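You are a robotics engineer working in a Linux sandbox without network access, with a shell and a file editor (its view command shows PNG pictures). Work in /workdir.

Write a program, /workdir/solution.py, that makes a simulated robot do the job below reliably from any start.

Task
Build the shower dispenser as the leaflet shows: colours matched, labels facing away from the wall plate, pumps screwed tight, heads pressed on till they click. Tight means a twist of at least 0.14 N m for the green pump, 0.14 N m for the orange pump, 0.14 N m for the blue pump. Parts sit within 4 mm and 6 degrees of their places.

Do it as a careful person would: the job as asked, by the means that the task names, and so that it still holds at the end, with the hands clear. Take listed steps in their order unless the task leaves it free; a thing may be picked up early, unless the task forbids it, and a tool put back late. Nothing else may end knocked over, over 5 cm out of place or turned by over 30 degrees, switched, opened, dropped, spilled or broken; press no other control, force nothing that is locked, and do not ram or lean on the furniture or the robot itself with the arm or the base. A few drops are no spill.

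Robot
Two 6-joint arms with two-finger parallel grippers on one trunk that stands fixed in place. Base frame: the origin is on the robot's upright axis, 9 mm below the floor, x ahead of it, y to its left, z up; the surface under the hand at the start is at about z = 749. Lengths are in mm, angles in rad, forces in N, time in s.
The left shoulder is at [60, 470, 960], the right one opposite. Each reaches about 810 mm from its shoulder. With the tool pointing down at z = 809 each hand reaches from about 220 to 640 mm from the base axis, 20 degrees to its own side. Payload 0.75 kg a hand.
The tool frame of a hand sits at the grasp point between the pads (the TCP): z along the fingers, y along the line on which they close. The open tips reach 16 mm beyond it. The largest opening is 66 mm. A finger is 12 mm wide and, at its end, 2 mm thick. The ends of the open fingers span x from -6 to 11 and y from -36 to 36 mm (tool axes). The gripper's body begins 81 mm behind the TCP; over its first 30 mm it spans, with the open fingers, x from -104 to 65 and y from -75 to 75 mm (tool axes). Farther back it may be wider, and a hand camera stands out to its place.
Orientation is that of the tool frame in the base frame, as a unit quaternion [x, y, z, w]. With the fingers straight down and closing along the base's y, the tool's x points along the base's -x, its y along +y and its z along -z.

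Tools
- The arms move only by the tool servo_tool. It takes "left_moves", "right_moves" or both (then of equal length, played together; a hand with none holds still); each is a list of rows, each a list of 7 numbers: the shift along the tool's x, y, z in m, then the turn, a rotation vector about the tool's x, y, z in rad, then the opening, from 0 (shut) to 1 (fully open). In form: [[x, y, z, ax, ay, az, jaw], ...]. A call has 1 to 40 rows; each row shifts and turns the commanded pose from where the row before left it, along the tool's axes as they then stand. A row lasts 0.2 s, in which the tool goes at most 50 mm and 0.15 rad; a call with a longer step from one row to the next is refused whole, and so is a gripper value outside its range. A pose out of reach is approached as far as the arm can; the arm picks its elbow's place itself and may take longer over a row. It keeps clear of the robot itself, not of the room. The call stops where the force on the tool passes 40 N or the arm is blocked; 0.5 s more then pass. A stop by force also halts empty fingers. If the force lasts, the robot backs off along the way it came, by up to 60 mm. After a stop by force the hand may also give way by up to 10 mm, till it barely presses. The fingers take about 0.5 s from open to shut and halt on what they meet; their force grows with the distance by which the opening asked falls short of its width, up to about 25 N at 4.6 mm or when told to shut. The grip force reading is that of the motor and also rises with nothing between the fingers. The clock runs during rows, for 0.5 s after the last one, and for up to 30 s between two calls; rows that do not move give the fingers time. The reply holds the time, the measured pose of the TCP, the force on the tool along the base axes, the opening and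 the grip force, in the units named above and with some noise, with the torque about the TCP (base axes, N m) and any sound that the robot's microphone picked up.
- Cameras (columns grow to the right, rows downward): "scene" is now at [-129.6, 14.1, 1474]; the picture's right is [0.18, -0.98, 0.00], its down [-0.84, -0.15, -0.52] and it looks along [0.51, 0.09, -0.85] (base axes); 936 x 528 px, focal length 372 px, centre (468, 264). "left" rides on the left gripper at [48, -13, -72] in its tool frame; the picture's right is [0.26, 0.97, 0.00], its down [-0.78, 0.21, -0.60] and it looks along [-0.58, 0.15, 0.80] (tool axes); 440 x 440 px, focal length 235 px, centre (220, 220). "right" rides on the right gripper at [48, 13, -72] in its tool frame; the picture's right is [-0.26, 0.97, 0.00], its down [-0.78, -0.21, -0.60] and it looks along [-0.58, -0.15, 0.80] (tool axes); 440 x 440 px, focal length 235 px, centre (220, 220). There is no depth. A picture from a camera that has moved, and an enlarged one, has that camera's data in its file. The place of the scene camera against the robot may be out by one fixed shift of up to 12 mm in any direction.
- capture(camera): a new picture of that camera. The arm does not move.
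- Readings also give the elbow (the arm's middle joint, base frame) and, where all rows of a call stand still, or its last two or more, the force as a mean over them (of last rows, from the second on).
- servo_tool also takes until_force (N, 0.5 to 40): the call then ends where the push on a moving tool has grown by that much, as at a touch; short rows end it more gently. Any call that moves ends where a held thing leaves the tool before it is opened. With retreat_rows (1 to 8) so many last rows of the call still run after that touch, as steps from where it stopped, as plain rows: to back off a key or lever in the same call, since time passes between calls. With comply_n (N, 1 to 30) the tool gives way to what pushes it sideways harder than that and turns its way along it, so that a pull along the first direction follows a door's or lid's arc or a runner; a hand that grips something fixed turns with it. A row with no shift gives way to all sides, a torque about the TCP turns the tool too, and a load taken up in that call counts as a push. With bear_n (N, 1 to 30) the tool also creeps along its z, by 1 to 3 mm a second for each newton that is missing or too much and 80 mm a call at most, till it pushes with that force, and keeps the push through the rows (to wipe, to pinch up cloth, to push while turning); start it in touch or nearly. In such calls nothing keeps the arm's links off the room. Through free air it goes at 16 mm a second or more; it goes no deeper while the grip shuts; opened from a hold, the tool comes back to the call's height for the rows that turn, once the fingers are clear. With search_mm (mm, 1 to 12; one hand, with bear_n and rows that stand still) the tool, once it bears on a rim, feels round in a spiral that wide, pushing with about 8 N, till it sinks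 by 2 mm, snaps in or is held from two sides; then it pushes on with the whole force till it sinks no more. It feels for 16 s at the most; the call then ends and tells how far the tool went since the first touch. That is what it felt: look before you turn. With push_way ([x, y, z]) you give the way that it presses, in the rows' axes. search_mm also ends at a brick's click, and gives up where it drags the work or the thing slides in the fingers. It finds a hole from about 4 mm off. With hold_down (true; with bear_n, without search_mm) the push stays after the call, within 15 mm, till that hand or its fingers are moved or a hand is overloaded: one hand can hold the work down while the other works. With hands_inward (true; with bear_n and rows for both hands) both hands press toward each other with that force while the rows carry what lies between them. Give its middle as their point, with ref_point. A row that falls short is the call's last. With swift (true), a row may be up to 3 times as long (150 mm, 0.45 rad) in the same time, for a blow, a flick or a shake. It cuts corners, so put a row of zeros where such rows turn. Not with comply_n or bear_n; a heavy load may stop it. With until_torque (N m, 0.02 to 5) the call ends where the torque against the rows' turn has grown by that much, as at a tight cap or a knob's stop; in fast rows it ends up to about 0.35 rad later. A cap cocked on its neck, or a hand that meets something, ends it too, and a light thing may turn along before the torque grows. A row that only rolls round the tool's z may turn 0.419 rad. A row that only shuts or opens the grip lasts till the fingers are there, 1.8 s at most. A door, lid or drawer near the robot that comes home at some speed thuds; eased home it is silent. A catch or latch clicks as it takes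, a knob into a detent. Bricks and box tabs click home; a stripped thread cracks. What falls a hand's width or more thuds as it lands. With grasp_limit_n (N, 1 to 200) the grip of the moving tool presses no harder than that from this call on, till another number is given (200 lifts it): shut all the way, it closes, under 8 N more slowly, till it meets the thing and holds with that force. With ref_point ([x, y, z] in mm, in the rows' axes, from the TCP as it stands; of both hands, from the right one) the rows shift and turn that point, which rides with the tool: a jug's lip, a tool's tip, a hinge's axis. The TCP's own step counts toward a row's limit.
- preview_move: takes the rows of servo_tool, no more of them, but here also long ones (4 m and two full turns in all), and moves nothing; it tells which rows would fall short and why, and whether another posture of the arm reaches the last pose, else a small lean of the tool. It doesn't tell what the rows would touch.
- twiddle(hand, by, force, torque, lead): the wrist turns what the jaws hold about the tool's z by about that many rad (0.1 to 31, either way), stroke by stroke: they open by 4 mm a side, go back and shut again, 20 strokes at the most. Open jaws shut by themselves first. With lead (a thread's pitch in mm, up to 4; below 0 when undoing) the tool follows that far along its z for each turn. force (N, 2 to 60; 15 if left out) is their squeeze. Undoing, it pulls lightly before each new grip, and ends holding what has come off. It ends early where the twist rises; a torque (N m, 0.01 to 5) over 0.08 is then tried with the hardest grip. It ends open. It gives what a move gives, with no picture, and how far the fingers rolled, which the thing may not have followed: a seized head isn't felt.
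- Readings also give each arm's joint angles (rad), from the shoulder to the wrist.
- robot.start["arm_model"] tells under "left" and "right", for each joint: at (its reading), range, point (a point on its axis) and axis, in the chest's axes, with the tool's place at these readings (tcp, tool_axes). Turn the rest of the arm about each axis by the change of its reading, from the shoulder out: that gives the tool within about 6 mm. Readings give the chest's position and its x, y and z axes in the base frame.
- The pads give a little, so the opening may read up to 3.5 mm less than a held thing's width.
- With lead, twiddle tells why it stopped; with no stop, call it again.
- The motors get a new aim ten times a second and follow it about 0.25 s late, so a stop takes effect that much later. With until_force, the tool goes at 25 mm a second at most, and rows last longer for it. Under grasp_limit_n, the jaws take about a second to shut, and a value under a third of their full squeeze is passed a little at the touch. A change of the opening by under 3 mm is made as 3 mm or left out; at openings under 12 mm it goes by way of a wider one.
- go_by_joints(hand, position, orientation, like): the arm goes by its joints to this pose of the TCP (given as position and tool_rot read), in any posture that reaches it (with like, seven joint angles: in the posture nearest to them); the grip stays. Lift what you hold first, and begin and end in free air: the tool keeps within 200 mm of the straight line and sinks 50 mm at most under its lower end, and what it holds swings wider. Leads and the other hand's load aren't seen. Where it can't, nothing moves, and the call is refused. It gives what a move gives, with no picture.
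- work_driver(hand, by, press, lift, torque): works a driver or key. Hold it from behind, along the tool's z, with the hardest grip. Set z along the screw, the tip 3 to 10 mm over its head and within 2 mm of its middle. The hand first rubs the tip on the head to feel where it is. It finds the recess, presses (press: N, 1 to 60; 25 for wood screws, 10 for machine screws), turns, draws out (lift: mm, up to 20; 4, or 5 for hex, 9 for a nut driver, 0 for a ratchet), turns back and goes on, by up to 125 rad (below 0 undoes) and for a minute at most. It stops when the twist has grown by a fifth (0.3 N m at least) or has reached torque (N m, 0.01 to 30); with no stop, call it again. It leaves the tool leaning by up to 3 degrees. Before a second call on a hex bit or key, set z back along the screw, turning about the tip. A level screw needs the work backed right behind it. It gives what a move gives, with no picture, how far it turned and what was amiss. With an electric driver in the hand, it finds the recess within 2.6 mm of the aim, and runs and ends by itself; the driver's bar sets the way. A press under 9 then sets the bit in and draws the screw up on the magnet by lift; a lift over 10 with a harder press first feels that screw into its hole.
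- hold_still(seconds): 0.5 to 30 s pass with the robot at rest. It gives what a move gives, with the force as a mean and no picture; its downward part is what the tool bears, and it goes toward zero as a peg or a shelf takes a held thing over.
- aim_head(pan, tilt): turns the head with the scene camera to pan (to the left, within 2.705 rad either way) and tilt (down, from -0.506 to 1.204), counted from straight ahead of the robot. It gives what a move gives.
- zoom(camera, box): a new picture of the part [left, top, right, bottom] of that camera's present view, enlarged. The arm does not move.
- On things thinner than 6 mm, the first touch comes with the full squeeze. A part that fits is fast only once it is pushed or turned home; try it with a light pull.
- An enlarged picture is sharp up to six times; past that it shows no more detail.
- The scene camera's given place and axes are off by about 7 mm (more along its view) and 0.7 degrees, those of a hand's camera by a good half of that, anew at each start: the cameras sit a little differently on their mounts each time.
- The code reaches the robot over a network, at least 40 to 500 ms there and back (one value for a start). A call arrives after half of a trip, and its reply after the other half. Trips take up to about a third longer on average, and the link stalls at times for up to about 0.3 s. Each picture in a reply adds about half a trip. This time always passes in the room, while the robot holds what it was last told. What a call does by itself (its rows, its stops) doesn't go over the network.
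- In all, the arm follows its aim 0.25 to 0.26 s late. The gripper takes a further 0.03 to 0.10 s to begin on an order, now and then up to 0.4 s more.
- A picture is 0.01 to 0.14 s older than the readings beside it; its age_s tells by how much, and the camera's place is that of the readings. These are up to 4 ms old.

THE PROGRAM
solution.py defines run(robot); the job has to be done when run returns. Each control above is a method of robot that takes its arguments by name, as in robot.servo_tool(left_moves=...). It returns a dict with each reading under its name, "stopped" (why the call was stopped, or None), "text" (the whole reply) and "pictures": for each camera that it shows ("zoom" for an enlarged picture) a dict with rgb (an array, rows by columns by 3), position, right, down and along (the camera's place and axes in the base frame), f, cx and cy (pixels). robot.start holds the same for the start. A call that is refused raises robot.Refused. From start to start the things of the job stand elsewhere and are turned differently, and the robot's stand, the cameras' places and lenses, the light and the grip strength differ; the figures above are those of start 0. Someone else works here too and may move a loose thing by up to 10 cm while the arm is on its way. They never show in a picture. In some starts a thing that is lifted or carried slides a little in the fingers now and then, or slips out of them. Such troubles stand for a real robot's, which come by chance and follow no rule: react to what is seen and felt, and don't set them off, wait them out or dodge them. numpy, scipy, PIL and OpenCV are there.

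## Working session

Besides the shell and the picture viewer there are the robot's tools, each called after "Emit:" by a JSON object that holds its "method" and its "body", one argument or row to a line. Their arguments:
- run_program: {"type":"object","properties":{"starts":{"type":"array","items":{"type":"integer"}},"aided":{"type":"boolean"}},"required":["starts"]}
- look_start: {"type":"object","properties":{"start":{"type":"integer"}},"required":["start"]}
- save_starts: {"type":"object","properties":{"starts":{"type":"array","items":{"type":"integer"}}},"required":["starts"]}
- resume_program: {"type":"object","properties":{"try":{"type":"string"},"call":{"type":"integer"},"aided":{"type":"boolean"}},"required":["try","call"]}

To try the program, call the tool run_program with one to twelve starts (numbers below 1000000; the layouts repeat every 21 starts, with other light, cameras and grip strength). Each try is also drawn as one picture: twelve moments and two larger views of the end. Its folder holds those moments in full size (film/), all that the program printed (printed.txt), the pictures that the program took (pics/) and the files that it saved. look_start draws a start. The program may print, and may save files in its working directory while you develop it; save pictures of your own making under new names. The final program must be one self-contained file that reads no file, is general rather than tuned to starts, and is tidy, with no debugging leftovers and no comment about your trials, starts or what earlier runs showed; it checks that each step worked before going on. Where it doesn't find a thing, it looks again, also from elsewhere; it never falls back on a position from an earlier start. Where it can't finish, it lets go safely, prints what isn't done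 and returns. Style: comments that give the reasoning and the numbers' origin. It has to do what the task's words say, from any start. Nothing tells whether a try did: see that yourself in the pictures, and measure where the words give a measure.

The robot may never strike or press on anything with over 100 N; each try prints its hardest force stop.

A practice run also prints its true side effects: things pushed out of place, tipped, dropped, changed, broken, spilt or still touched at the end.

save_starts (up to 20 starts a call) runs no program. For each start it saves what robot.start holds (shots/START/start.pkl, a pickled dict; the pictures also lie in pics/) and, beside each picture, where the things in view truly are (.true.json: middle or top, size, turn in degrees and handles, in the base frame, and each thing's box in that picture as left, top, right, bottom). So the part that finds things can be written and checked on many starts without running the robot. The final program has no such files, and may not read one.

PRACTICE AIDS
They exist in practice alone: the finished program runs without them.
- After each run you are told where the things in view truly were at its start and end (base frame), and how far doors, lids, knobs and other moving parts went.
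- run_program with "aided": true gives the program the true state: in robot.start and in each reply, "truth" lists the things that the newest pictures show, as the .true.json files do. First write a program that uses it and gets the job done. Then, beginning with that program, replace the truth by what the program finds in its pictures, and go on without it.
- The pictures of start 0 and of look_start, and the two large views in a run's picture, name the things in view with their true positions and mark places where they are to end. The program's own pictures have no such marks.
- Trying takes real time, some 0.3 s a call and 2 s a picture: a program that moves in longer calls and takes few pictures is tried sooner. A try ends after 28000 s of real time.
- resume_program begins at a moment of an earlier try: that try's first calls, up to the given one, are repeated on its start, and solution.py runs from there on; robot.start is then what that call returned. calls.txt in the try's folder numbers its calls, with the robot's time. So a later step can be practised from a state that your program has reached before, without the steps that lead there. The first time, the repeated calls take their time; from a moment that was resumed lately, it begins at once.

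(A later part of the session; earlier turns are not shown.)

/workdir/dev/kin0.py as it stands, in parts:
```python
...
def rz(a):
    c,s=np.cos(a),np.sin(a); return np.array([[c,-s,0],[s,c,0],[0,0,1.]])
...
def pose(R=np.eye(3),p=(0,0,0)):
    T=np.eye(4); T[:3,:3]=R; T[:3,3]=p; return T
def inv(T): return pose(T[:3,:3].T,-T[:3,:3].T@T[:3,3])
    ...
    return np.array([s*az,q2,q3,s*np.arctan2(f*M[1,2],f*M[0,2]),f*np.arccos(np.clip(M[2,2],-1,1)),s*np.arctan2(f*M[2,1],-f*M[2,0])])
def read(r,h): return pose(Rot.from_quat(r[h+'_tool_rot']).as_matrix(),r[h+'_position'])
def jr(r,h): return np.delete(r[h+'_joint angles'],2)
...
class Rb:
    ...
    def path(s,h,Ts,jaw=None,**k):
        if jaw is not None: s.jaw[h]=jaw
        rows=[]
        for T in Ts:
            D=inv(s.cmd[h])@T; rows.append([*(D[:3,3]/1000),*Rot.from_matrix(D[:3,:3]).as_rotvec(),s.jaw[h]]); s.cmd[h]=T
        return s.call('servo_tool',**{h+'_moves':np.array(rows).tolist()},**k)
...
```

```bash
cd /workdir; ls runs; cat > dev/mont.py <<'E'
import sys,numpy as np,cv2
def mont(ims,cols,out='/workdir/pics/m.png',scale=1):
    H=max(i.shape[0] for i in ims);W=max(i.shape[1] for i in ims); rows=-(-len(ims)//cols)
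    M=np.zeros((rows*H,cols*W,3),np.uint8)
    for k,i in enumerate(ims): M[k//cols*H:k//cols*H+i.shape[0],k%cols*W:k%cols*W+i.shape[1]]=i
    if scale!=1: M=cv2.resize(M,None,fx=scale,fy=scale,interpolation=cv2.INTER_AREA if scale<1 else cv2.INTER_CUBIC)
    cv2.imwrite(out,M[...,::-1])
if __name__=='__main__':
    mont([cv2.imread(f)[...,::-1] for f in sys.argv[3:]],int(sys.argv[1]),scale=float(sys.argv[2]))
E
python3 - <<'E'
import pickle,sys,glob
sys.path.insert(0,'dev')
from mont import *
L=pickle.load(open(sorted(glob.glob('runs/*start1/log.pkl'))[-1],'rb'))
import collections
w=collections.defaultdict(list)
for n,k,r,c in L[1:]: w[n,k.get('camera')].append(r['wall'])
print({k:(len(v),round(np.mean(v),2)) for k,v in w.items()})
z=[r['pictures']['zoom']['rgb'] for n,k,r,c in L if n=='zoom']
mont([(255*(i/255)**0.6).astype(np.uint8) for i in z[-4:]],2)
z=[r['pictures']['left']['rgb'] for n,k,r,c in L if n=='capture' and k['camera']=='left']
mont(z[-8:],4,'pics/m2.png')
print([ (n,list(r)) for n,k,r,c in L if n=='capture'][0])
E
```

```text
002_start1
003_start1
004_start1
005_start0
005_start1
{('go_by_joints', None): (2, np.float64(1.37)), ('aim_head', None): (1, np.float64(0.5)), ('capture', 'scene'): (1, np.float64(0.6)), ('zoom', 'scene'): (19, np.float64(0.42)), ('servo_tool', None): (62, np.float64(1.39)), ('capture', 'left'): (30, np.float64(0.34)), ('capture', 'right'): (26, np.float64(0.33))}
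('capture', ['stopped', 'text', 'taken', 'truth', 'pictures', 'wall'])
```

View /workdir/pics/m.png

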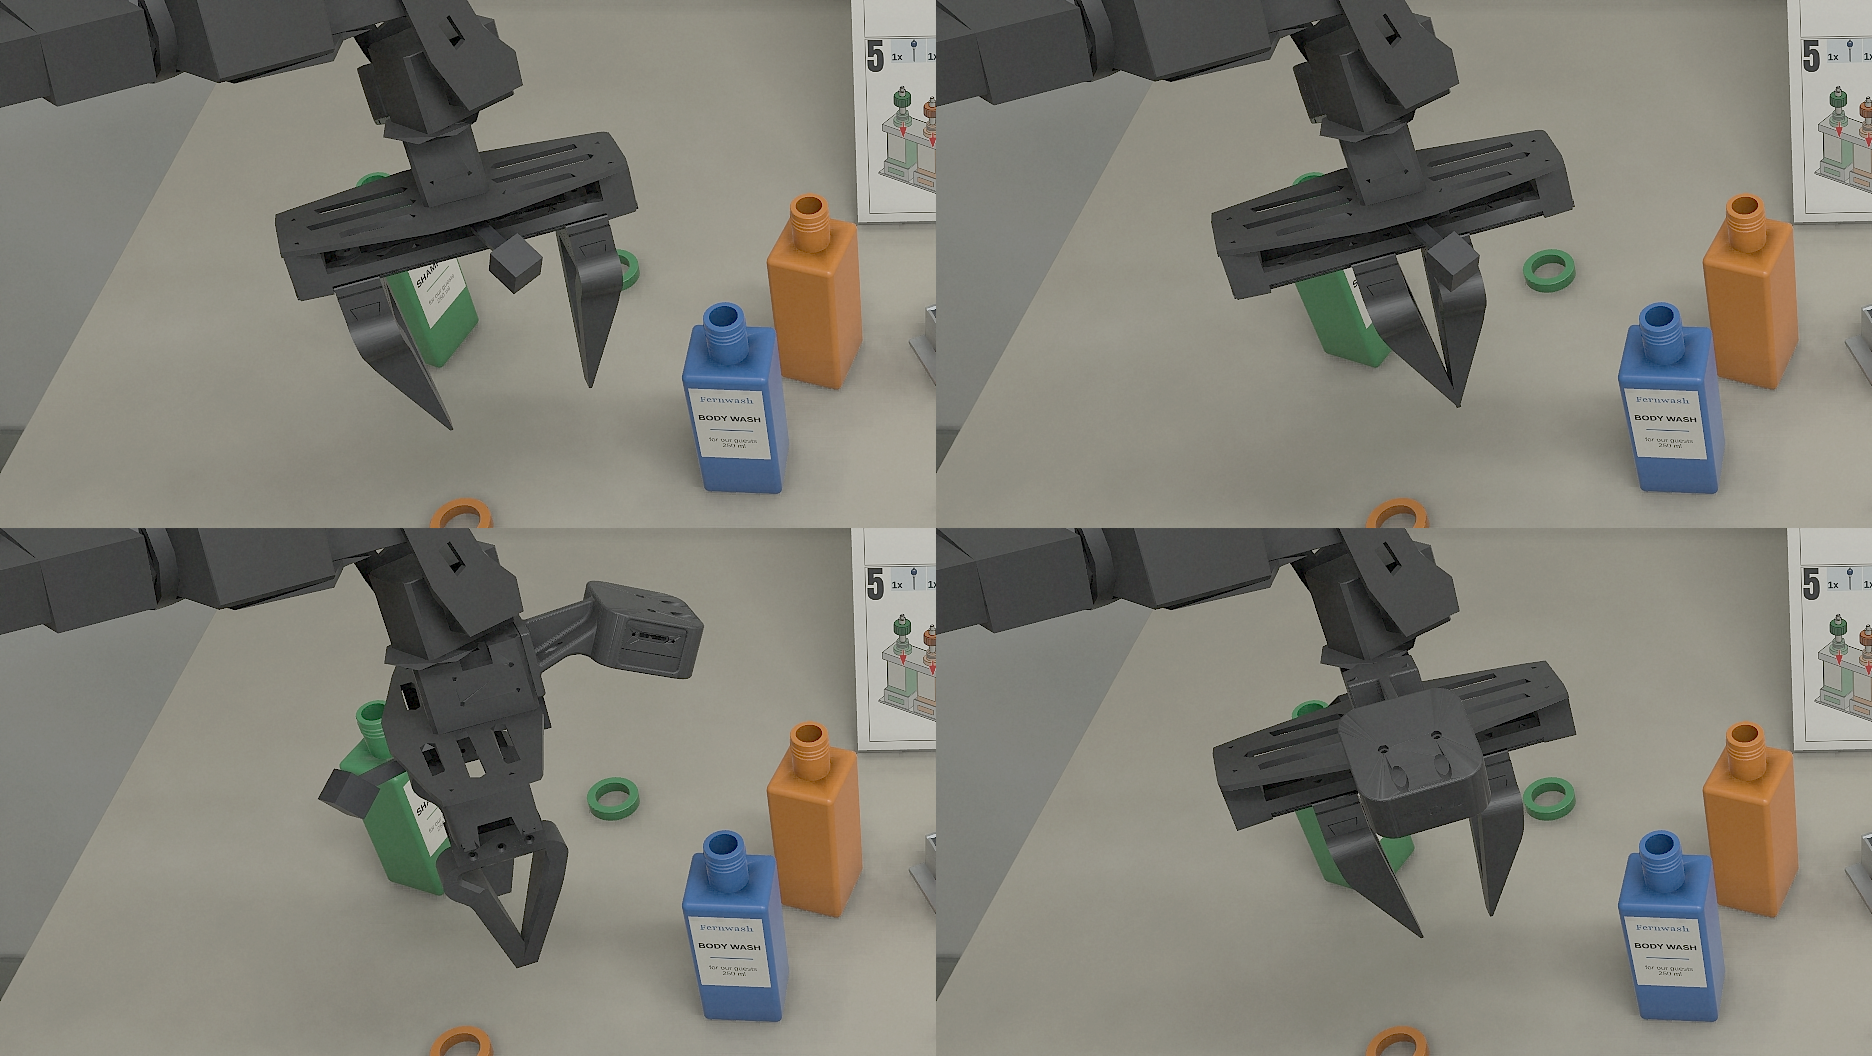

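View /workdir/pics/m2.png

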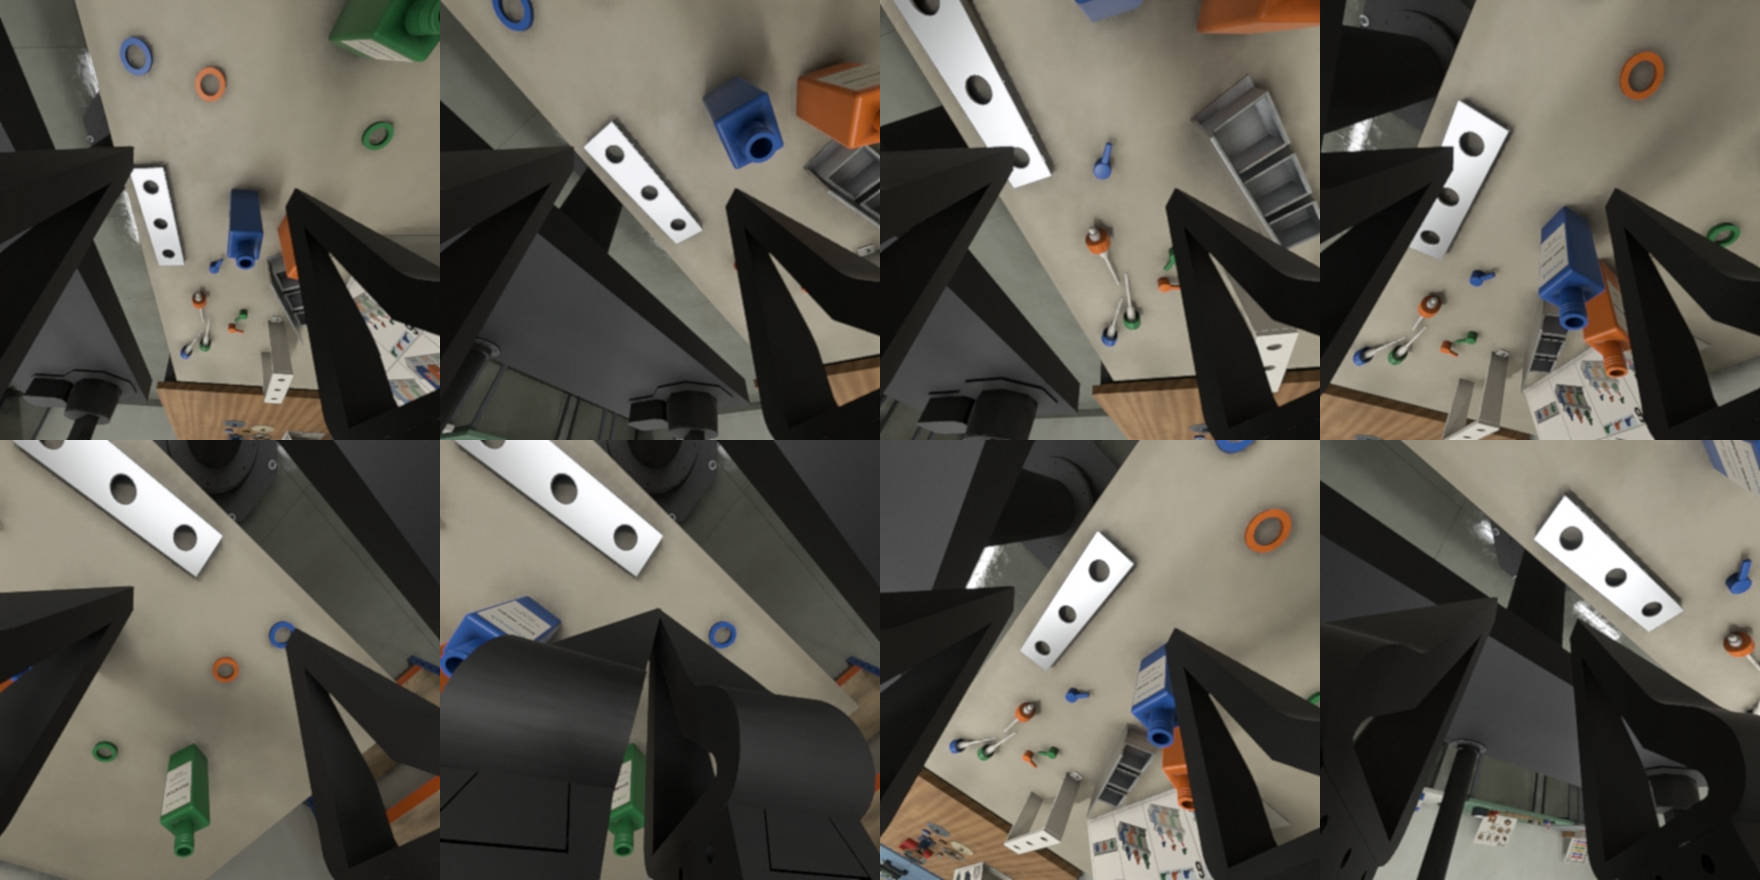

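```bash
cd /workdir && python3 - <<'E'
import pickle,sys,glob
sys.path.insert(0,'dev')
from mont import *
L=pickle.load(open('runs/005_start0/log.pkl','rb'))
z=[r['pictures']['zoom']['rgb'] for n,k,r,c in L if n=='zoom']
g=lambda i:(255*(i/255)**0.7).astype(np.uint8)
up=lambda i,x,y:cv2.resize(i[y-132:y+132,x-234:x+234],None,fx=2,fy=2,interpolation=cv2.INTER_CUBIC)
L1=pickle.load(open('runs/005_start1/log.pkl','rb'))
z1=[r['pictures']['zoom']['rgb'] for n,k,r,c in L1 if n=='zoom']
mont([g(up(z[0],370,270)),g(up(z1[5],468,170)),g(up(z1[10],468,264)),g(z1[14])],2)
E
```

```text
(no output)
```

View /workdir/pics/m.png

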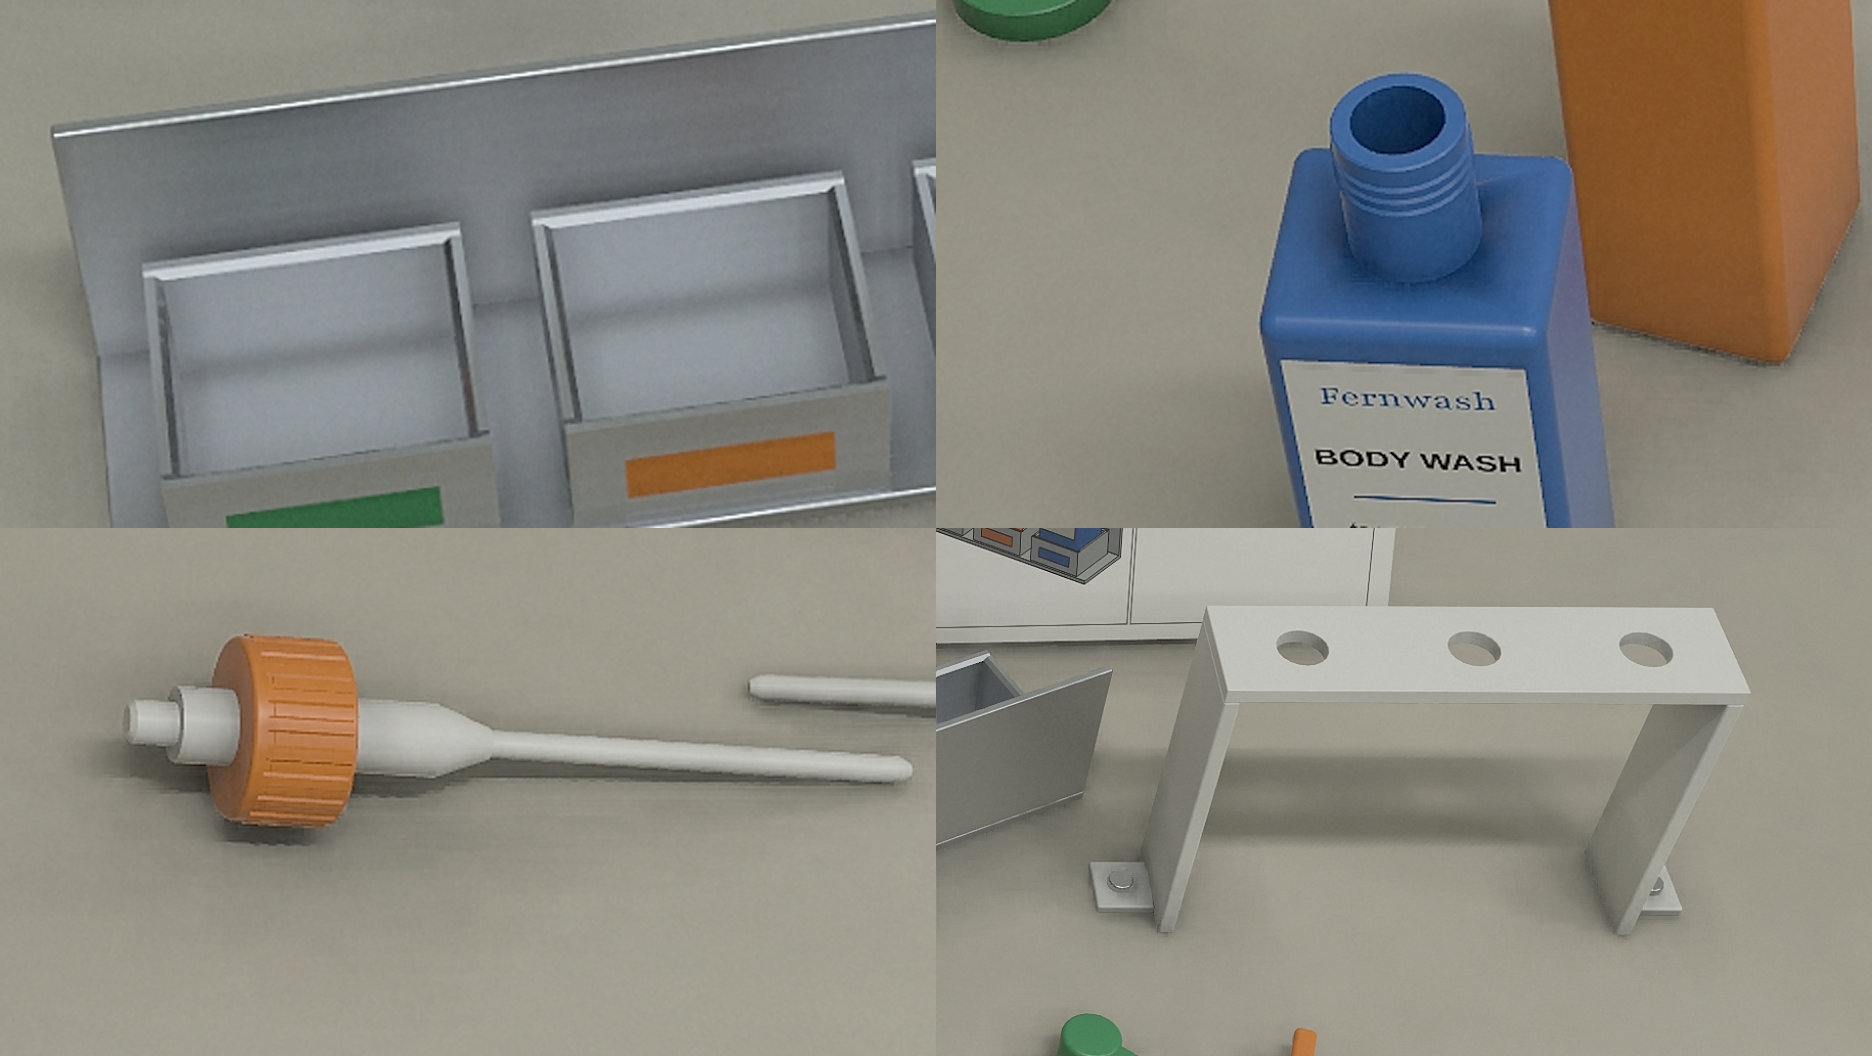

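```bash
mkdir -p /workdir/src && cd /workdir && cat > dev/vis0.py <<'E'
import numpy as np, cv2
from kin0 import *
NONE,GREEN,ORANGE,BLUE,WHITE,METAL,BLACK=range(7)
SLABS=np.array([[1,0,0],[0,1,0],[0,0,1],[1,1,0],[1,-1,0],[1,0,1],[1,0,-1],[0,1,1],[0,1,-1]],float)
SLABS/=np.linalg.norm(SLABS,axis=1)[:,None]
def unit(v): return v/np.maximum(np.linalg.norm(v,axis=-1,keepdims=True),1e-12)
def move(T,P): return P@T[:3,:3].T+T[:3,3]
def twist(v): return pose(cv2.Rodrigues(np.asarray(v[3:],float))[0],v[:3])
def untwist(T): return np.r_[T[:3,3],Rot.from_matrix(T[:3,:3]).as_rotvec()]
class Shape:
    def __init__(s,step): s.step=step; s.solids=[]; s.edges=[]
    def line(s,a,b,r=0):
        a,b=np.array(a,float),np.array(b,float); L=np.linalg.norm(b-a); n=int(L/s.step+0.437)
        if n:
            P=a+(np.arange(n)[:,None]+.5)/n*(b-a)
            for k in ({r,-r}): s.edges.append(np.c_[P,np.tile((b-a)/L,(n,1)),np.full(n,k)]) if not r else None
            if r:
                for k in (r,-r): s.edges.append(np.c_[P,np.tile((b-a)/L,(n,1)),np.full(n,k)])
    def circle(s,x,z,rad,r=0):
        n=max(12,int(2*np.pi*rad/min(s.step,3.5))); a=np.arange(n)*2*np.pi/n; c,sn=np.cos(a),np.sin(a)
        for k in ((r,-r) if r else (0,)): s.edges.append(np.c_[x+rad*c,rad*sn,0*a+z,-sn,c,0*a,0*a+k])
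    def box(s,lo,hi,mat,r=0,hole=(0,0),lines=True):
        lo,hi=np.array(lo,float),np.array(hi,float); c=(lo+hi)/2; h=(hi-lo)/2-r
        e=np.abs(SLABS)@h+r+np.r_[0,0,0,[0 if r else 1]*6]
        s.solids.append((SLABS@c-e,SLABS@c+e,1e4,*hole,mat))
        if lines:
            for k in range(3):
                for u in(-1,1):
                    for v in(-1,1): s.line(c+h*np.roll([-1,u,v],k),c+h*np.roll([1,u,v],k),r)
        if hole[1]:
            for z in(lo[2],hi[2]): s.circle(hole[0],z,hole[1])
    def drum(s,rad,z0,z1,mat,bore=0,r=0,ends=(1,1)):
        lo=np.full(9,-1e4);hi=-lo;lo[2]=z0;hi[2]=z1
        s.solids.append((lo,hi,rad,0,bore,mat)); s.line((0,0,z0+r),(0,0,z1-r),rad)
        for z,zz,e in((z0+r,z0,ends[0]),(z1-r,z1,ends[1])):
            if e:
                s.circle(0,z,rad-r,r)
                if bore: s.circle(0,zz,bore)
    def done(s,k=3):
        s.lo,s.hi,s.rad,s.hx,s.hr,s.mat=[np.array(a) for a in zip(*s.solids)]
        s.lo,s.hi,s.slabs=s.lo[:,:k],s.hi[:,:k],SLABS[:k]
        s.eid=np.concatenate([np.full(len(e),i) for i,e in enumerate(s.edges)])
        E=np.vstack(s.edges); s.P,s.T,s.rho=E[:,:3],E[:,3:6],E[:,6]
        s.mid=(s.P.min(0)+s.P.max(0))/2; s.radius=(np.linalg.norm(s.P-s.mid,axis=1)+abs(s.rho)).max()+2
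        return s
    def cast(s,o,d):
        dn=d@s.slabs.T; dn=1/np.where(abs(dn)<1e-9,1e-9,dn); on=s.slabs@o
        a=(s.lo-on).T[:,:,None]*dn.T[:,None,:]; b=(s.hi-on).T[:,:,None]*dn.T[:,None,:]
        near=np.minimum(a,b); face=near.argmax(0); t0=near.max(0); t1=np.maximum(a,b).min(0)
        A=d[:,0]**2+d[:,1]**2+1e-12
        def span(x,r):
            B=(o[0]-x)[:,None]*d[:,0]+o[1]*d[:,1]; D=B*B-A*((o[0]-x)**2+o[1]**2-r*r)[:,None]
            q=np.sign(D)*np.sqrt(abs(D)); return (-B-q)/A,(-B+q)/A
        if s.rad.min()<1e4:
            c0,c1=span(0*s.rad,s.rad); face[c0>t0]=9; t0=np.maximum(t0,c0); t1=np.minimum(t1,c1)
        if s.hr.any():
            c0,c1=span(s.hx,s.hr); m=(c0<t0)&(t0<c1); face[m]=10; t0=np.where(m,c1,t0)
        t0[(t0>=t1)|(t0<0)]=1e5
        k=t0.argmin(0); i=np.arange(len(d)); return t0[k,i],s.mat[k],face[k,i]
D=dict(pitch=75.,b_base=3.,b_wall=3.,p_ox=29.5,p_y0=-26.,p_y1=26.,p_h=37.,p_w=2.5,tag_w=18.,tag_z0=14.,tag_z1=26.,b_x=118.,b_y=32.,b_h=70.,
 bo_x=26.,bo_y=22.8,bo_h=115.,bo_r=4.,neck=12.6,bore=9.,bo_top=145.,lab_x=22.,lab_z0=38.,lab_z1=100.,
 col_o=18.,col_i=13.3,col_h=9.,pl_x=108.,pl_y=27.,pl_h=16.,pl_t=3.,pl_w=2.5,pl_r=13.7,
 cap=17.,cap_h=20.,nut=7.,nut_z=31.,stem=4.,stem_z=39.,body=7.,body_z=-18.,tube=2.5,tube_z=-31.,tip=-112.,
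 hd=11.,hd_h=18.,sp_x=4.,sp_y=-34.,sp_z0=10.,sp_z1=17.,
 r_x=91.,r_y=25.,r_h=130.,r_t=6.,r_leg=90.,r_lt=6.,r_p=60.,r_r=9.)
def build(kind,c,d):
    d=type('D',(),d)
    if kind=='bracket':
        s=Shape(7); s.box((-d.b_x,-d.b_y,0),(d.b_x,d.b_y,d.b_base),METAL); s.box((-d.b_x,d.b_y-d.b_wall,0),(d.b_x,d.b_y,d.b_h),METAL)
        for i in range(3):
            x=(i-1)*d.pitch; x0,x1=x-d.p_ox,x+d.p_ox; w=d.p_w
            for lo,hi in(((x0,d.p_y0),(x1,d.p_y0+w)),((x0,d.p_y1-w),(x1,d.p_y1)),((x0,d.p_y0),(x0+w,d.p_y1)),((x1-w,d.p_y0),(x1,d.p_y1))):
                s.box((*lo,d.b_base),(*hi,d.p_h-1.8),METAL,lines=False)
            w=0.7
            for lo,hi in(((x0,d.p_y0),(x1,d.p_y0+w)),((x0,d.p_y1-w),(x1,d.p_y1)),((x0,d.p_y0),(x0+w,d.p_y1)),((x1-w,d.p_y0),(x1,d.p_y1))):
                s.box((*lo,d.b_base),(*hi,d.p_h),METAL,lines=False)
            C=[(x0,d.p_y0),(x1,d.p_y0),(x1,d.p_y1),(x0,d.p_y1)]
            for k in range(4): s.line((*C[k],d.p_h),(*C[k-1],d.p_h)); s.line((*C[k],d.b_base),(*C[k],d.p_h))
            s.box((x-d.tag_w,d.p_y0-.1,d.tag_z0),(x+d.tag_w,d.p_y0,d.tag_z1),i+1)
    if kind=='bottle':
        s=Shape(5); s.box((-d.bo_x,-d.bo_y,0),(d.bo_x,d.bo_y,d.bo_h),c,d.bo_r); s.drum(d.neck,d.bo_h,d.bo_top,c,d.bore,ends=(0,1))
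        s.box((-d.lab_x,-d.bo_y-.1,d.lab_z0),(d.lab_x,-d.bo_y,d.lab_z1),WHITE); return s.done(9)
    if kind=='collar': s=Shape(3); s.drum(d.col_o,0,d.col_h,c,d.col_i)
    if kind=='plate':
        s=Shape(6); X=[-d.pl_x,-37,37,d.pl_x]
        for i in range(3): s.box((X[i],-d.pl_y,d.pl_h-d.pl_t),(X[i+1],d.pl_y,d.pl_h),METAL,hole=((i-1)*d.pitch,d.pl_r))
        s.box((-d.pl_x,-d.pl_y,0),(d.pl_x,-d.pl_y+d.pl_w,d.pl_h-d.pl_t),METAL); s.box((-d.pl_x,d.pl_y-d.pl_w,0),(d.pl_x,d.pl_y,d.pl_h-d.pl_t),METAL)
    if kind=='pump':
        s=Shape(3); s.drum(d.cap,0,d.cap_h,c,r=1); s.drum(d.nut,d.cap_h,d.nut_z,WHITE); s.drum(d.stem,d.nut_z,d.stem_z,WHITE,ends=(0,1),r=.7)
        s.drum(d.body,d.body_z,0,WHITE,ends=(0,0)); s.drum(d.tube,d.tip,d.tube_z,WHITE,ends=(1,0),r=1)
    if kind=='head':
        s=Shape(2.5); s.drum(d.hd,0,d.hd_h,c,r=1); s.box((-d.sp_x,d.sp_y,d.sp_z0),(d.sp_x,-9,d.sp_z1),c,1.5); return s.done(9)
    if kind=='rack':
        s=Shape(7); X=[-d.r_x,-30,30,d.r_x]
        for i in range(3): s.box((X[i],-d.r_y,d.r_h-d.r_t),(X[i+1],d.r_y,d.r_h),WHITE,hole=((i-1)*d.r_p,d.r_r))
        s.box((-d.r_leg,-d.r_y,0),(-d.r_leg+d.r_lt,d.r_y,d.r_h-d.r_t),WHITE); s.box((d.r_leg-d.r_lt,-d.r_y,0),(d.r_leg,d.r_y,d.r_h-d.r_t),WHITE)
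    return s.done()
class Pic:
    def __init__(s,p):
        s.rgb=p['rgb']; s.f,s.c=p['f'],np.array([p['cx'],p['cy']])-0.5; s.H,s.W=s.rgb.shape[:2]
        u,_,v=np.linalg.svd(np.c_[p['right'],p['down'],p['along']]); s.T0=pose(u@v,p['position']); s.T=s.T0.copy()
        s.img=cv2.GaussianBlur(s.rgb.astype(np.float32),(0,0),0.7)
    def uv(s,Q): return Q[...,:2]/Q[...,2:]*s.f+s.c
def cast(items,d):
    t=np.full(len(d),1e5); mat=np.zeros(len(d),int); face=np.full(len(d),-1); who=np.full(len(d),-1)
    for i,(sh_,T) in enumerate(items):
        c=move(T,sh_.mid); m=np.flatnonzero(c@c-(d@c)**2<sh_.radius**2)
        if len(m):
            a,b,f=sh_.cast(inv(T)[:3,3],d[m]@T[:3,:3]); k=a<t[m]; m=m[k]; t[m]=a[k]; mat[m]=b[k]; face[m]=f[k]; who[m]=i
    return t,mat,face,who
def outline(pic,items,i):
    s,T=items[i]; Q=move(T,s.P); N=unit(np.cross(s.T@T[:3,:3].T,Q)); dist=np.linalg.norm(Q,axis=1); k=s.rho/dist
    Q=Q*(1-k*k)[:,None]+N*(s.rho*np.sqrt(1-k*k))[:,None]; N=unit(np.cross(s.T@T[:3,:3].T,Q))
    uv=pic.uv(Q); idx=np.flatnonzero((Q[:,2]>15)&(uv>3).all(1)&(uv<[pic.W-4,pic.H-4]).all(1))
    Q,N,dist=Q[idx],N[idx],dist[idx]; e=np.maximum(0.7,0.8*Q[:,2:]/pic.f)
    t,mat,face,who=[a.reshape(2,-1) for a in cast(items,unit(np.vstack([Q-e*N,Q+e*N])))]
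    tol=6*e[:,0]+0.5*abs(s.rho[idx])
    mine=(who==i)&(abs(t-dist)<tol); jump=abs(t[0]-t[1])>tol
    ok=mine.any(0)&((who==i)|(t>dist-tol)).all(0)&((mat[0]!=mat[1])|jump|(who[0]!=who[1])|((face[0]!=face[1])&(s.rho[idx]==0)))
    return idx[ok],Q[ok],N[ok],mat[:,ok]
def hue_class(rgb):
    r,g,b=np.moveaxis(rgb+4,-1,0); 
    return np.stack([np.clip((g/np.maximum(r,b)-1.1)/.2,0,1),np.clip((r/g-1.25)/.25,0,1),np.clip((b/r-1.3)/.3,0,1)*(b>g)],-1)
def match(pic,Q,N,mat,L):
    uv=pic.uv(Q); n=unit(N[:,:2]); tg=n[:,::-1]*[1,-1]; s=np.arange(-L-3,L+4); prof=0
    for k in(-1.2,0,1.2):
        g=(uv+k*tg)[:,None]+s[None,:,None]*n[:,None]; g=g.astype(np.float32)
        prof=prof+cv2.remap(pic.img,g[...,0],g[...,1],cv2.INTER_LINEAR,borderMode=cv2.BORDER_REPLICATE)/3
    grad=np.linalg.norm(prof[:,2:]-prof[:,:-2],axis=2)[:,1:-1]
    a,b,c=grad[:,:-2],grad[:,1:-1],grad[:,2:]; peak=(b>=a)&(b>c)
    off=s[3:-3]+np.where(peak,(a-c)/(2*(a+c-2*b)-1e-6),0)
    col=hue_class(prof); col=np.concatenate([1-col.max(2,keepdims=True),col],2); m=np.where(mat<=3,mat,0); r=np.arange(len(Q))
    A=col[r,:-6,m[0]];B=col[r,6:,m[1]]
    w=peak*b*b/(b*b+20**2)*A*B*(prof[:,:-6].max(2)>40)*(prof[:,6:].max(2)>40)*np.where(m[0]!=m[1],1,.6)[:,None]
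    return uv,n,off,w
def draw(pic,items,sc=2,g=0.7):
    im=cv2.resize((255*(pic.rgb/255)**g).astype(np.uint8),None,fx=sc,fy=sc,interpolation=cv2.INTER_CUBIC)
    for i in range(len(items)):
        idx,Q,N,mat=outline(pic,items,i)
        for u,v in (pic.uv(Q)+.5)*sc-.5: cv2.circle(im,(int(round(u*8)),int(round(v*8))),8,(255,0,255),-1,cv2.LINE_AA,3)
    return im
COL={'shampoo':1,'conditioner':2,'body':3,'green':1,'orange':2,'blue':3}
def truth_parts(truth):
    out={}
    for t in truth:
        w=t['name'].split(); kind=w[-1]
        if kind=='leaflet': continue
        R=rz(np.radians(t['yaw'])); c={'bracket':(0,0,35),'bottle':(0,0,72.5),'collar':(0,0,4.5),'plate':(0,0,8),'pump':(0,0,-36.5),'head':(0,-11.5,9)}[kind]
        out[kind,COL.get(w[0],0)]=pose(R,np.array(t['centre'])-R@c)
    return out
def rel_jac(pic,Q,n):
    # d(n.uv)/d(twist of the points in the camera frame)
    g=np.c_[n,-(n*Q[:,:2]).sum(1)/Q[:,2]]*pic.f/Q[:,2:]
    return np.c_[g,np.cross(Q,g)]
def coarse(pic,M,L,rots=(0,)):
    uv,n,off,w=[np.concatenate(a) for a in zip(*M)]
    w=cv2.dilate(w.astype(np.float32),np.ones((1,3))); w=cv2.GaussianBlur(w,(7,1),1.2)
    g=np.arange(-L,L+1,1.5); S=np.stack(np.meshgrid(g,g),-1).reshape(-1,2); S=S[np.hypot(*S.T)<=L]
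    return S,w
def fit_cam(pic,parts,L0=25):
    for it,L in enumerate((L0,6,3,2)):
        items=[(s,inv(pic.T)@T) for s,T in parts]; O=[outline(pic,items,i) for i in range(len(items))]; O=[o for o in O if len(o[0])]
        Q=np.concatenate([o[1] for o in O]); uv,n,off,w=match(pic,Q,np.concatenate([o[2] for o in O]),np.hstack([o[3] for o in O]),L)
        J=rel_jac(pic,Q,n); x=np.zeros(6)
        if it==0:
            ws=cv2.GaussianBlur(cv2.dilate(w.astype(np.float32),np.ones((1,3))),(9,1),1.5); ws[:,0]=ws[:,-1]=0
            rng=np.random.default_rng(0); sg=np.array([4,4,4,1,1,1.])*np.r_[1,1,1,[L0/pic.f/2.5]*3]
            for k in(1,.4,.15):
                X=x+rng.normal(size=(2500,6))*sg*k; sc=ws[np.arange(len(Q)),np.clip(np.rint(X@J.T).astype(int)+L,0,2*L)].sum(1); x=X[sc.argmax()]
        for sig in ((2,1.5) if it<2 else (1,.7,.6)):
            for _ in range(2):
                r=off-(J@x)[:,None]; p=w*np.exp(-r*r/2/sig**2); W=p.sum(1); y=(p*off).sum(1)/(W+1e-9); W=W/(W+.15)
                x=np.linalg.solve(J.T@(J*W[:,None])+np.diag([.01]*3+[100]*3),J.T@(W*y))
        pic.T=pic.T@inv(twist(x))
    return (W>.5).mean(),len(W),np.sqrt(np.diag(np.linalg.inv(J.T@(J*W[:,None])+1e-6*np.eye(6))))
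E
cat > dev/t1.py <<'E'
import sys; sys.path.insert(0,'dev')
from vis0 import *; from mont import mont
L=pickle.load(open('runs/005_start0/log.pkl','rb'))
tp=truth_parts(L[4][2]['truth'])
parts=[(build(k,c,D),T) for (k,c),T in tp.items() if k!='pump']
Z=[Pic(r['pictures']['zoom']) for n,k,r,c in L if n=='zoom']
ims=[]
for i in (0,7):
    p=Z[i]; t=time.time(); print(fit_cam(p,parts,60),untwist(inv(p.T0)@p.T),time.time()-t)
    ims.append(draw(p,[(s,inv(p.T)@T) for s,T in parts])[:900,200:1700])
mont(ims,1)
E
python3 dev/t1.py
```

```text
(np.float64(0.45434298440979953), 449, array([1.19470176e+00, 1.17135711e+00, 4.72458586e-01, 1.25737381e-03,
       1.25412498e-03, 5.71618591e-04])) [-9.85773288e+00 -1.49031428e+01 -3.51501263e+00 -1.01117935e-02
  2.78766689e-03 -1.85464198e-03] 0.0737767219543457
(np.float64(0.566579634464752), 383, array([1.75190337e+00, 1.50272322e+00, 6.50965470e-01, 1.64011398e-03,
       2.01556620e-03, 7.51041261e-04])) [ 9.74815833e-01 -1.07483004e+01  3.27685483e+00 -7.97931017e-03
 -7.48108812e-03  4.43332692e-03] 0.04463624954223633
```

View /workdir/pics/m.png

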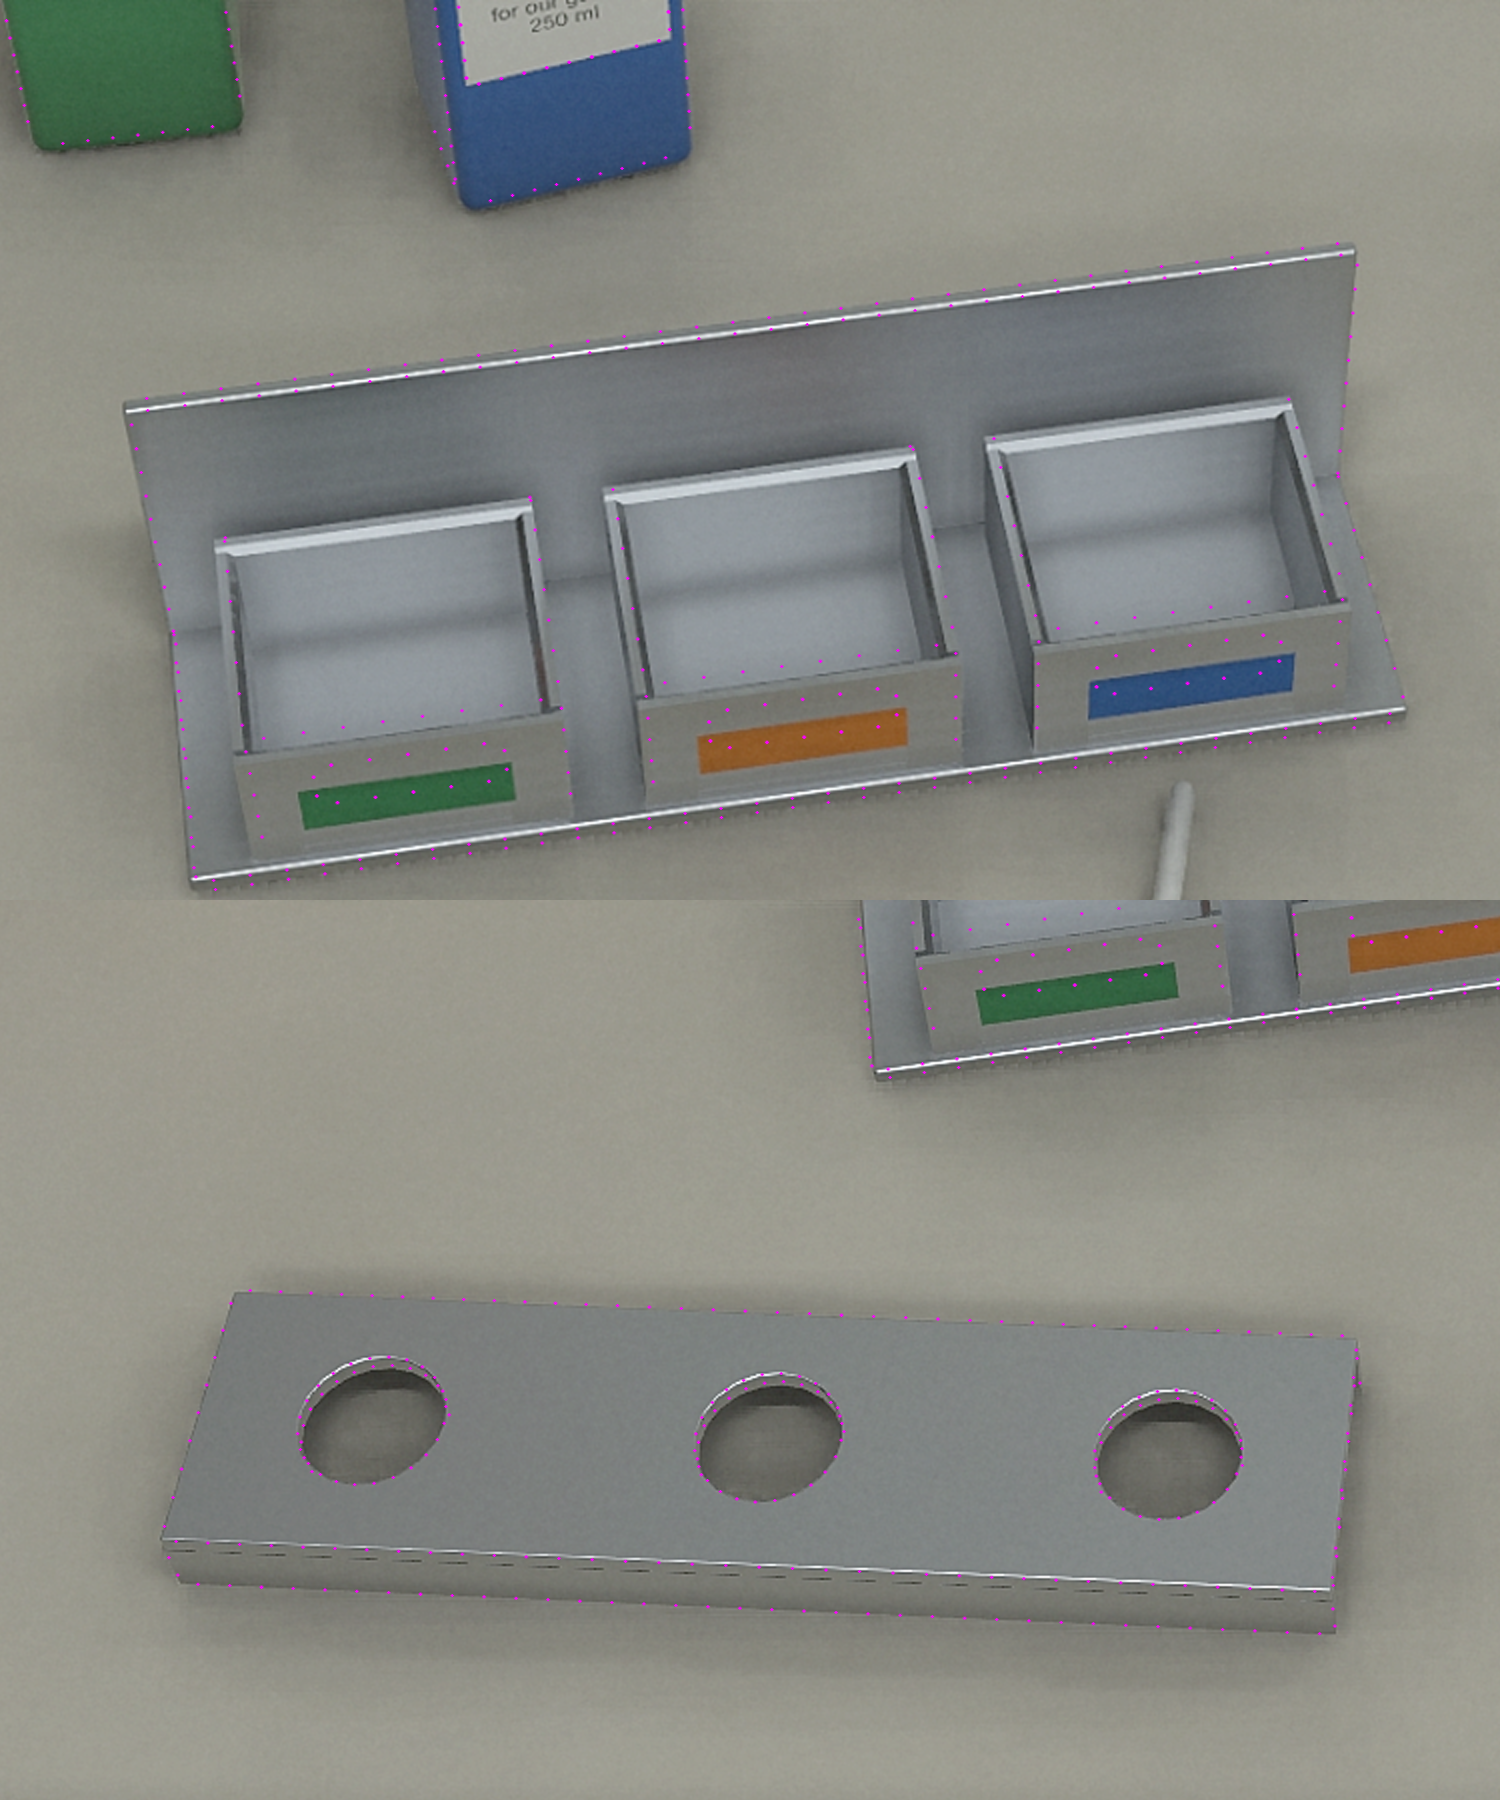

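```bash
cd /workdir && cat > dev/t2.py <<'E'
import sys; sys.path.insert(0,'dev')
from vis0 import *; from mont import mont
np.set_printoptions(precision=1,suppress=True,linewidth=200)
D.update(p_ox=30.,p_y0=-28.,p_y1=28,p_h=34.,tag_w=20.,tag_z0=11,tag_z1=21,b_base=4.,b_wall=4.,pl_t=4.,bo_y=23.)
for run in ('005_start0','005_start1'):
    L=pickle.load(open(f'runs/{run}/log.pkl','rb'))
    tp=truth_parts(L[4][2]['truth'])
    parts=[(build(k,c,D),T) for (k,c),T in tp.items() if k!='pump']
    out=[]
    for i,(n,k,r,c) in enumerate(L):
        if n=='capture' and k['camera']!='scene':
            h=k['camera']; p=Pic(r['pictures'][h]); f=fit_cam(p,parts,30)
            if f[0]<.5: f=fit_cam(p,parts,30)
            T=read(L[i-1][2],h); Tt=p.T@inv(p.T0)@T
            out.append((i,h,p.T,f[0]))
            if len(out)%3==0: print(h[0],jr(L[i-1][2],h),round(f[0],2),f[1],'dp',Tt[:3,3]-T[:3,3],'drot',np.degrees(untwist(Tt@inv(T))[3:]))
    pickle.dump(out,open(f'runs/{run}/cams.pkl','wb'))
E
python3 dev/t2.py
```

```text
l [ 0.6  0.4  1.4 -0.2  1.2 -1.1] 0.45 1190 dp [-1.4  2.5 -0.5] drot [ 1.9  0.1 -0. ]
l [ 0.4  0.4  1.1 -0.   1.6 -0.5] 0.48 1141 dp [-0.7 -0.5  0.6] drot [2.1 0.4 0.3]
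l [ 0.7 -0.1  2.1 -0.   1.1  0.5] 0.51 1270 dp [3.7 1.8 1.5] drot [ 2.3 -0.2 -0.7]
l [0.9 0.2 1.5 0.  1.5 0.8] 0.55 1590 dp [4.7 1.8 1.6] drot [ 2.3 -0.7 -0.1]
l [ 0.7  0.5  1.   0.   1.7 -1.3] 0.66 977 dp [1.6 3.4 0.4] drot [2.3 0.5 0.2]
l [ 0.4  0.1  1.8  0.1  1.1 -1.7] 0.54 1117 dp [-0.8  2.9 -1.5] drot [ 1.9  1.2 -0.8]
l [ 0.7  0.4  1.2  0.   1.6 -0.6] 0.53 1333 dp [0.9 1.9 0.4] drot [2.  0.  0.2]
l [ 0.7  0.3  1.3  0.   1.5 -1.7] 0.63 883 dp [2.  3.1 1.6] drot [ 2.7  0.5 -0.3]Traceback (most recent call last):
  File "/workdir/dev/t2.py", line 14, in <module>
    T=read(L[i-1][2],h); Tt=p.T@inv(p.T0)@T
  File "/workdir/dev/kin0.py", line 29, in read
    def read(r,h): return pose(Rot.from_quat(r[h+'_tool_rot']).as_matrix(),r[h+'_position'])
                                             ~^^^^^^^^^^^^^^^
KeyError: 'left_tool_rot'
```

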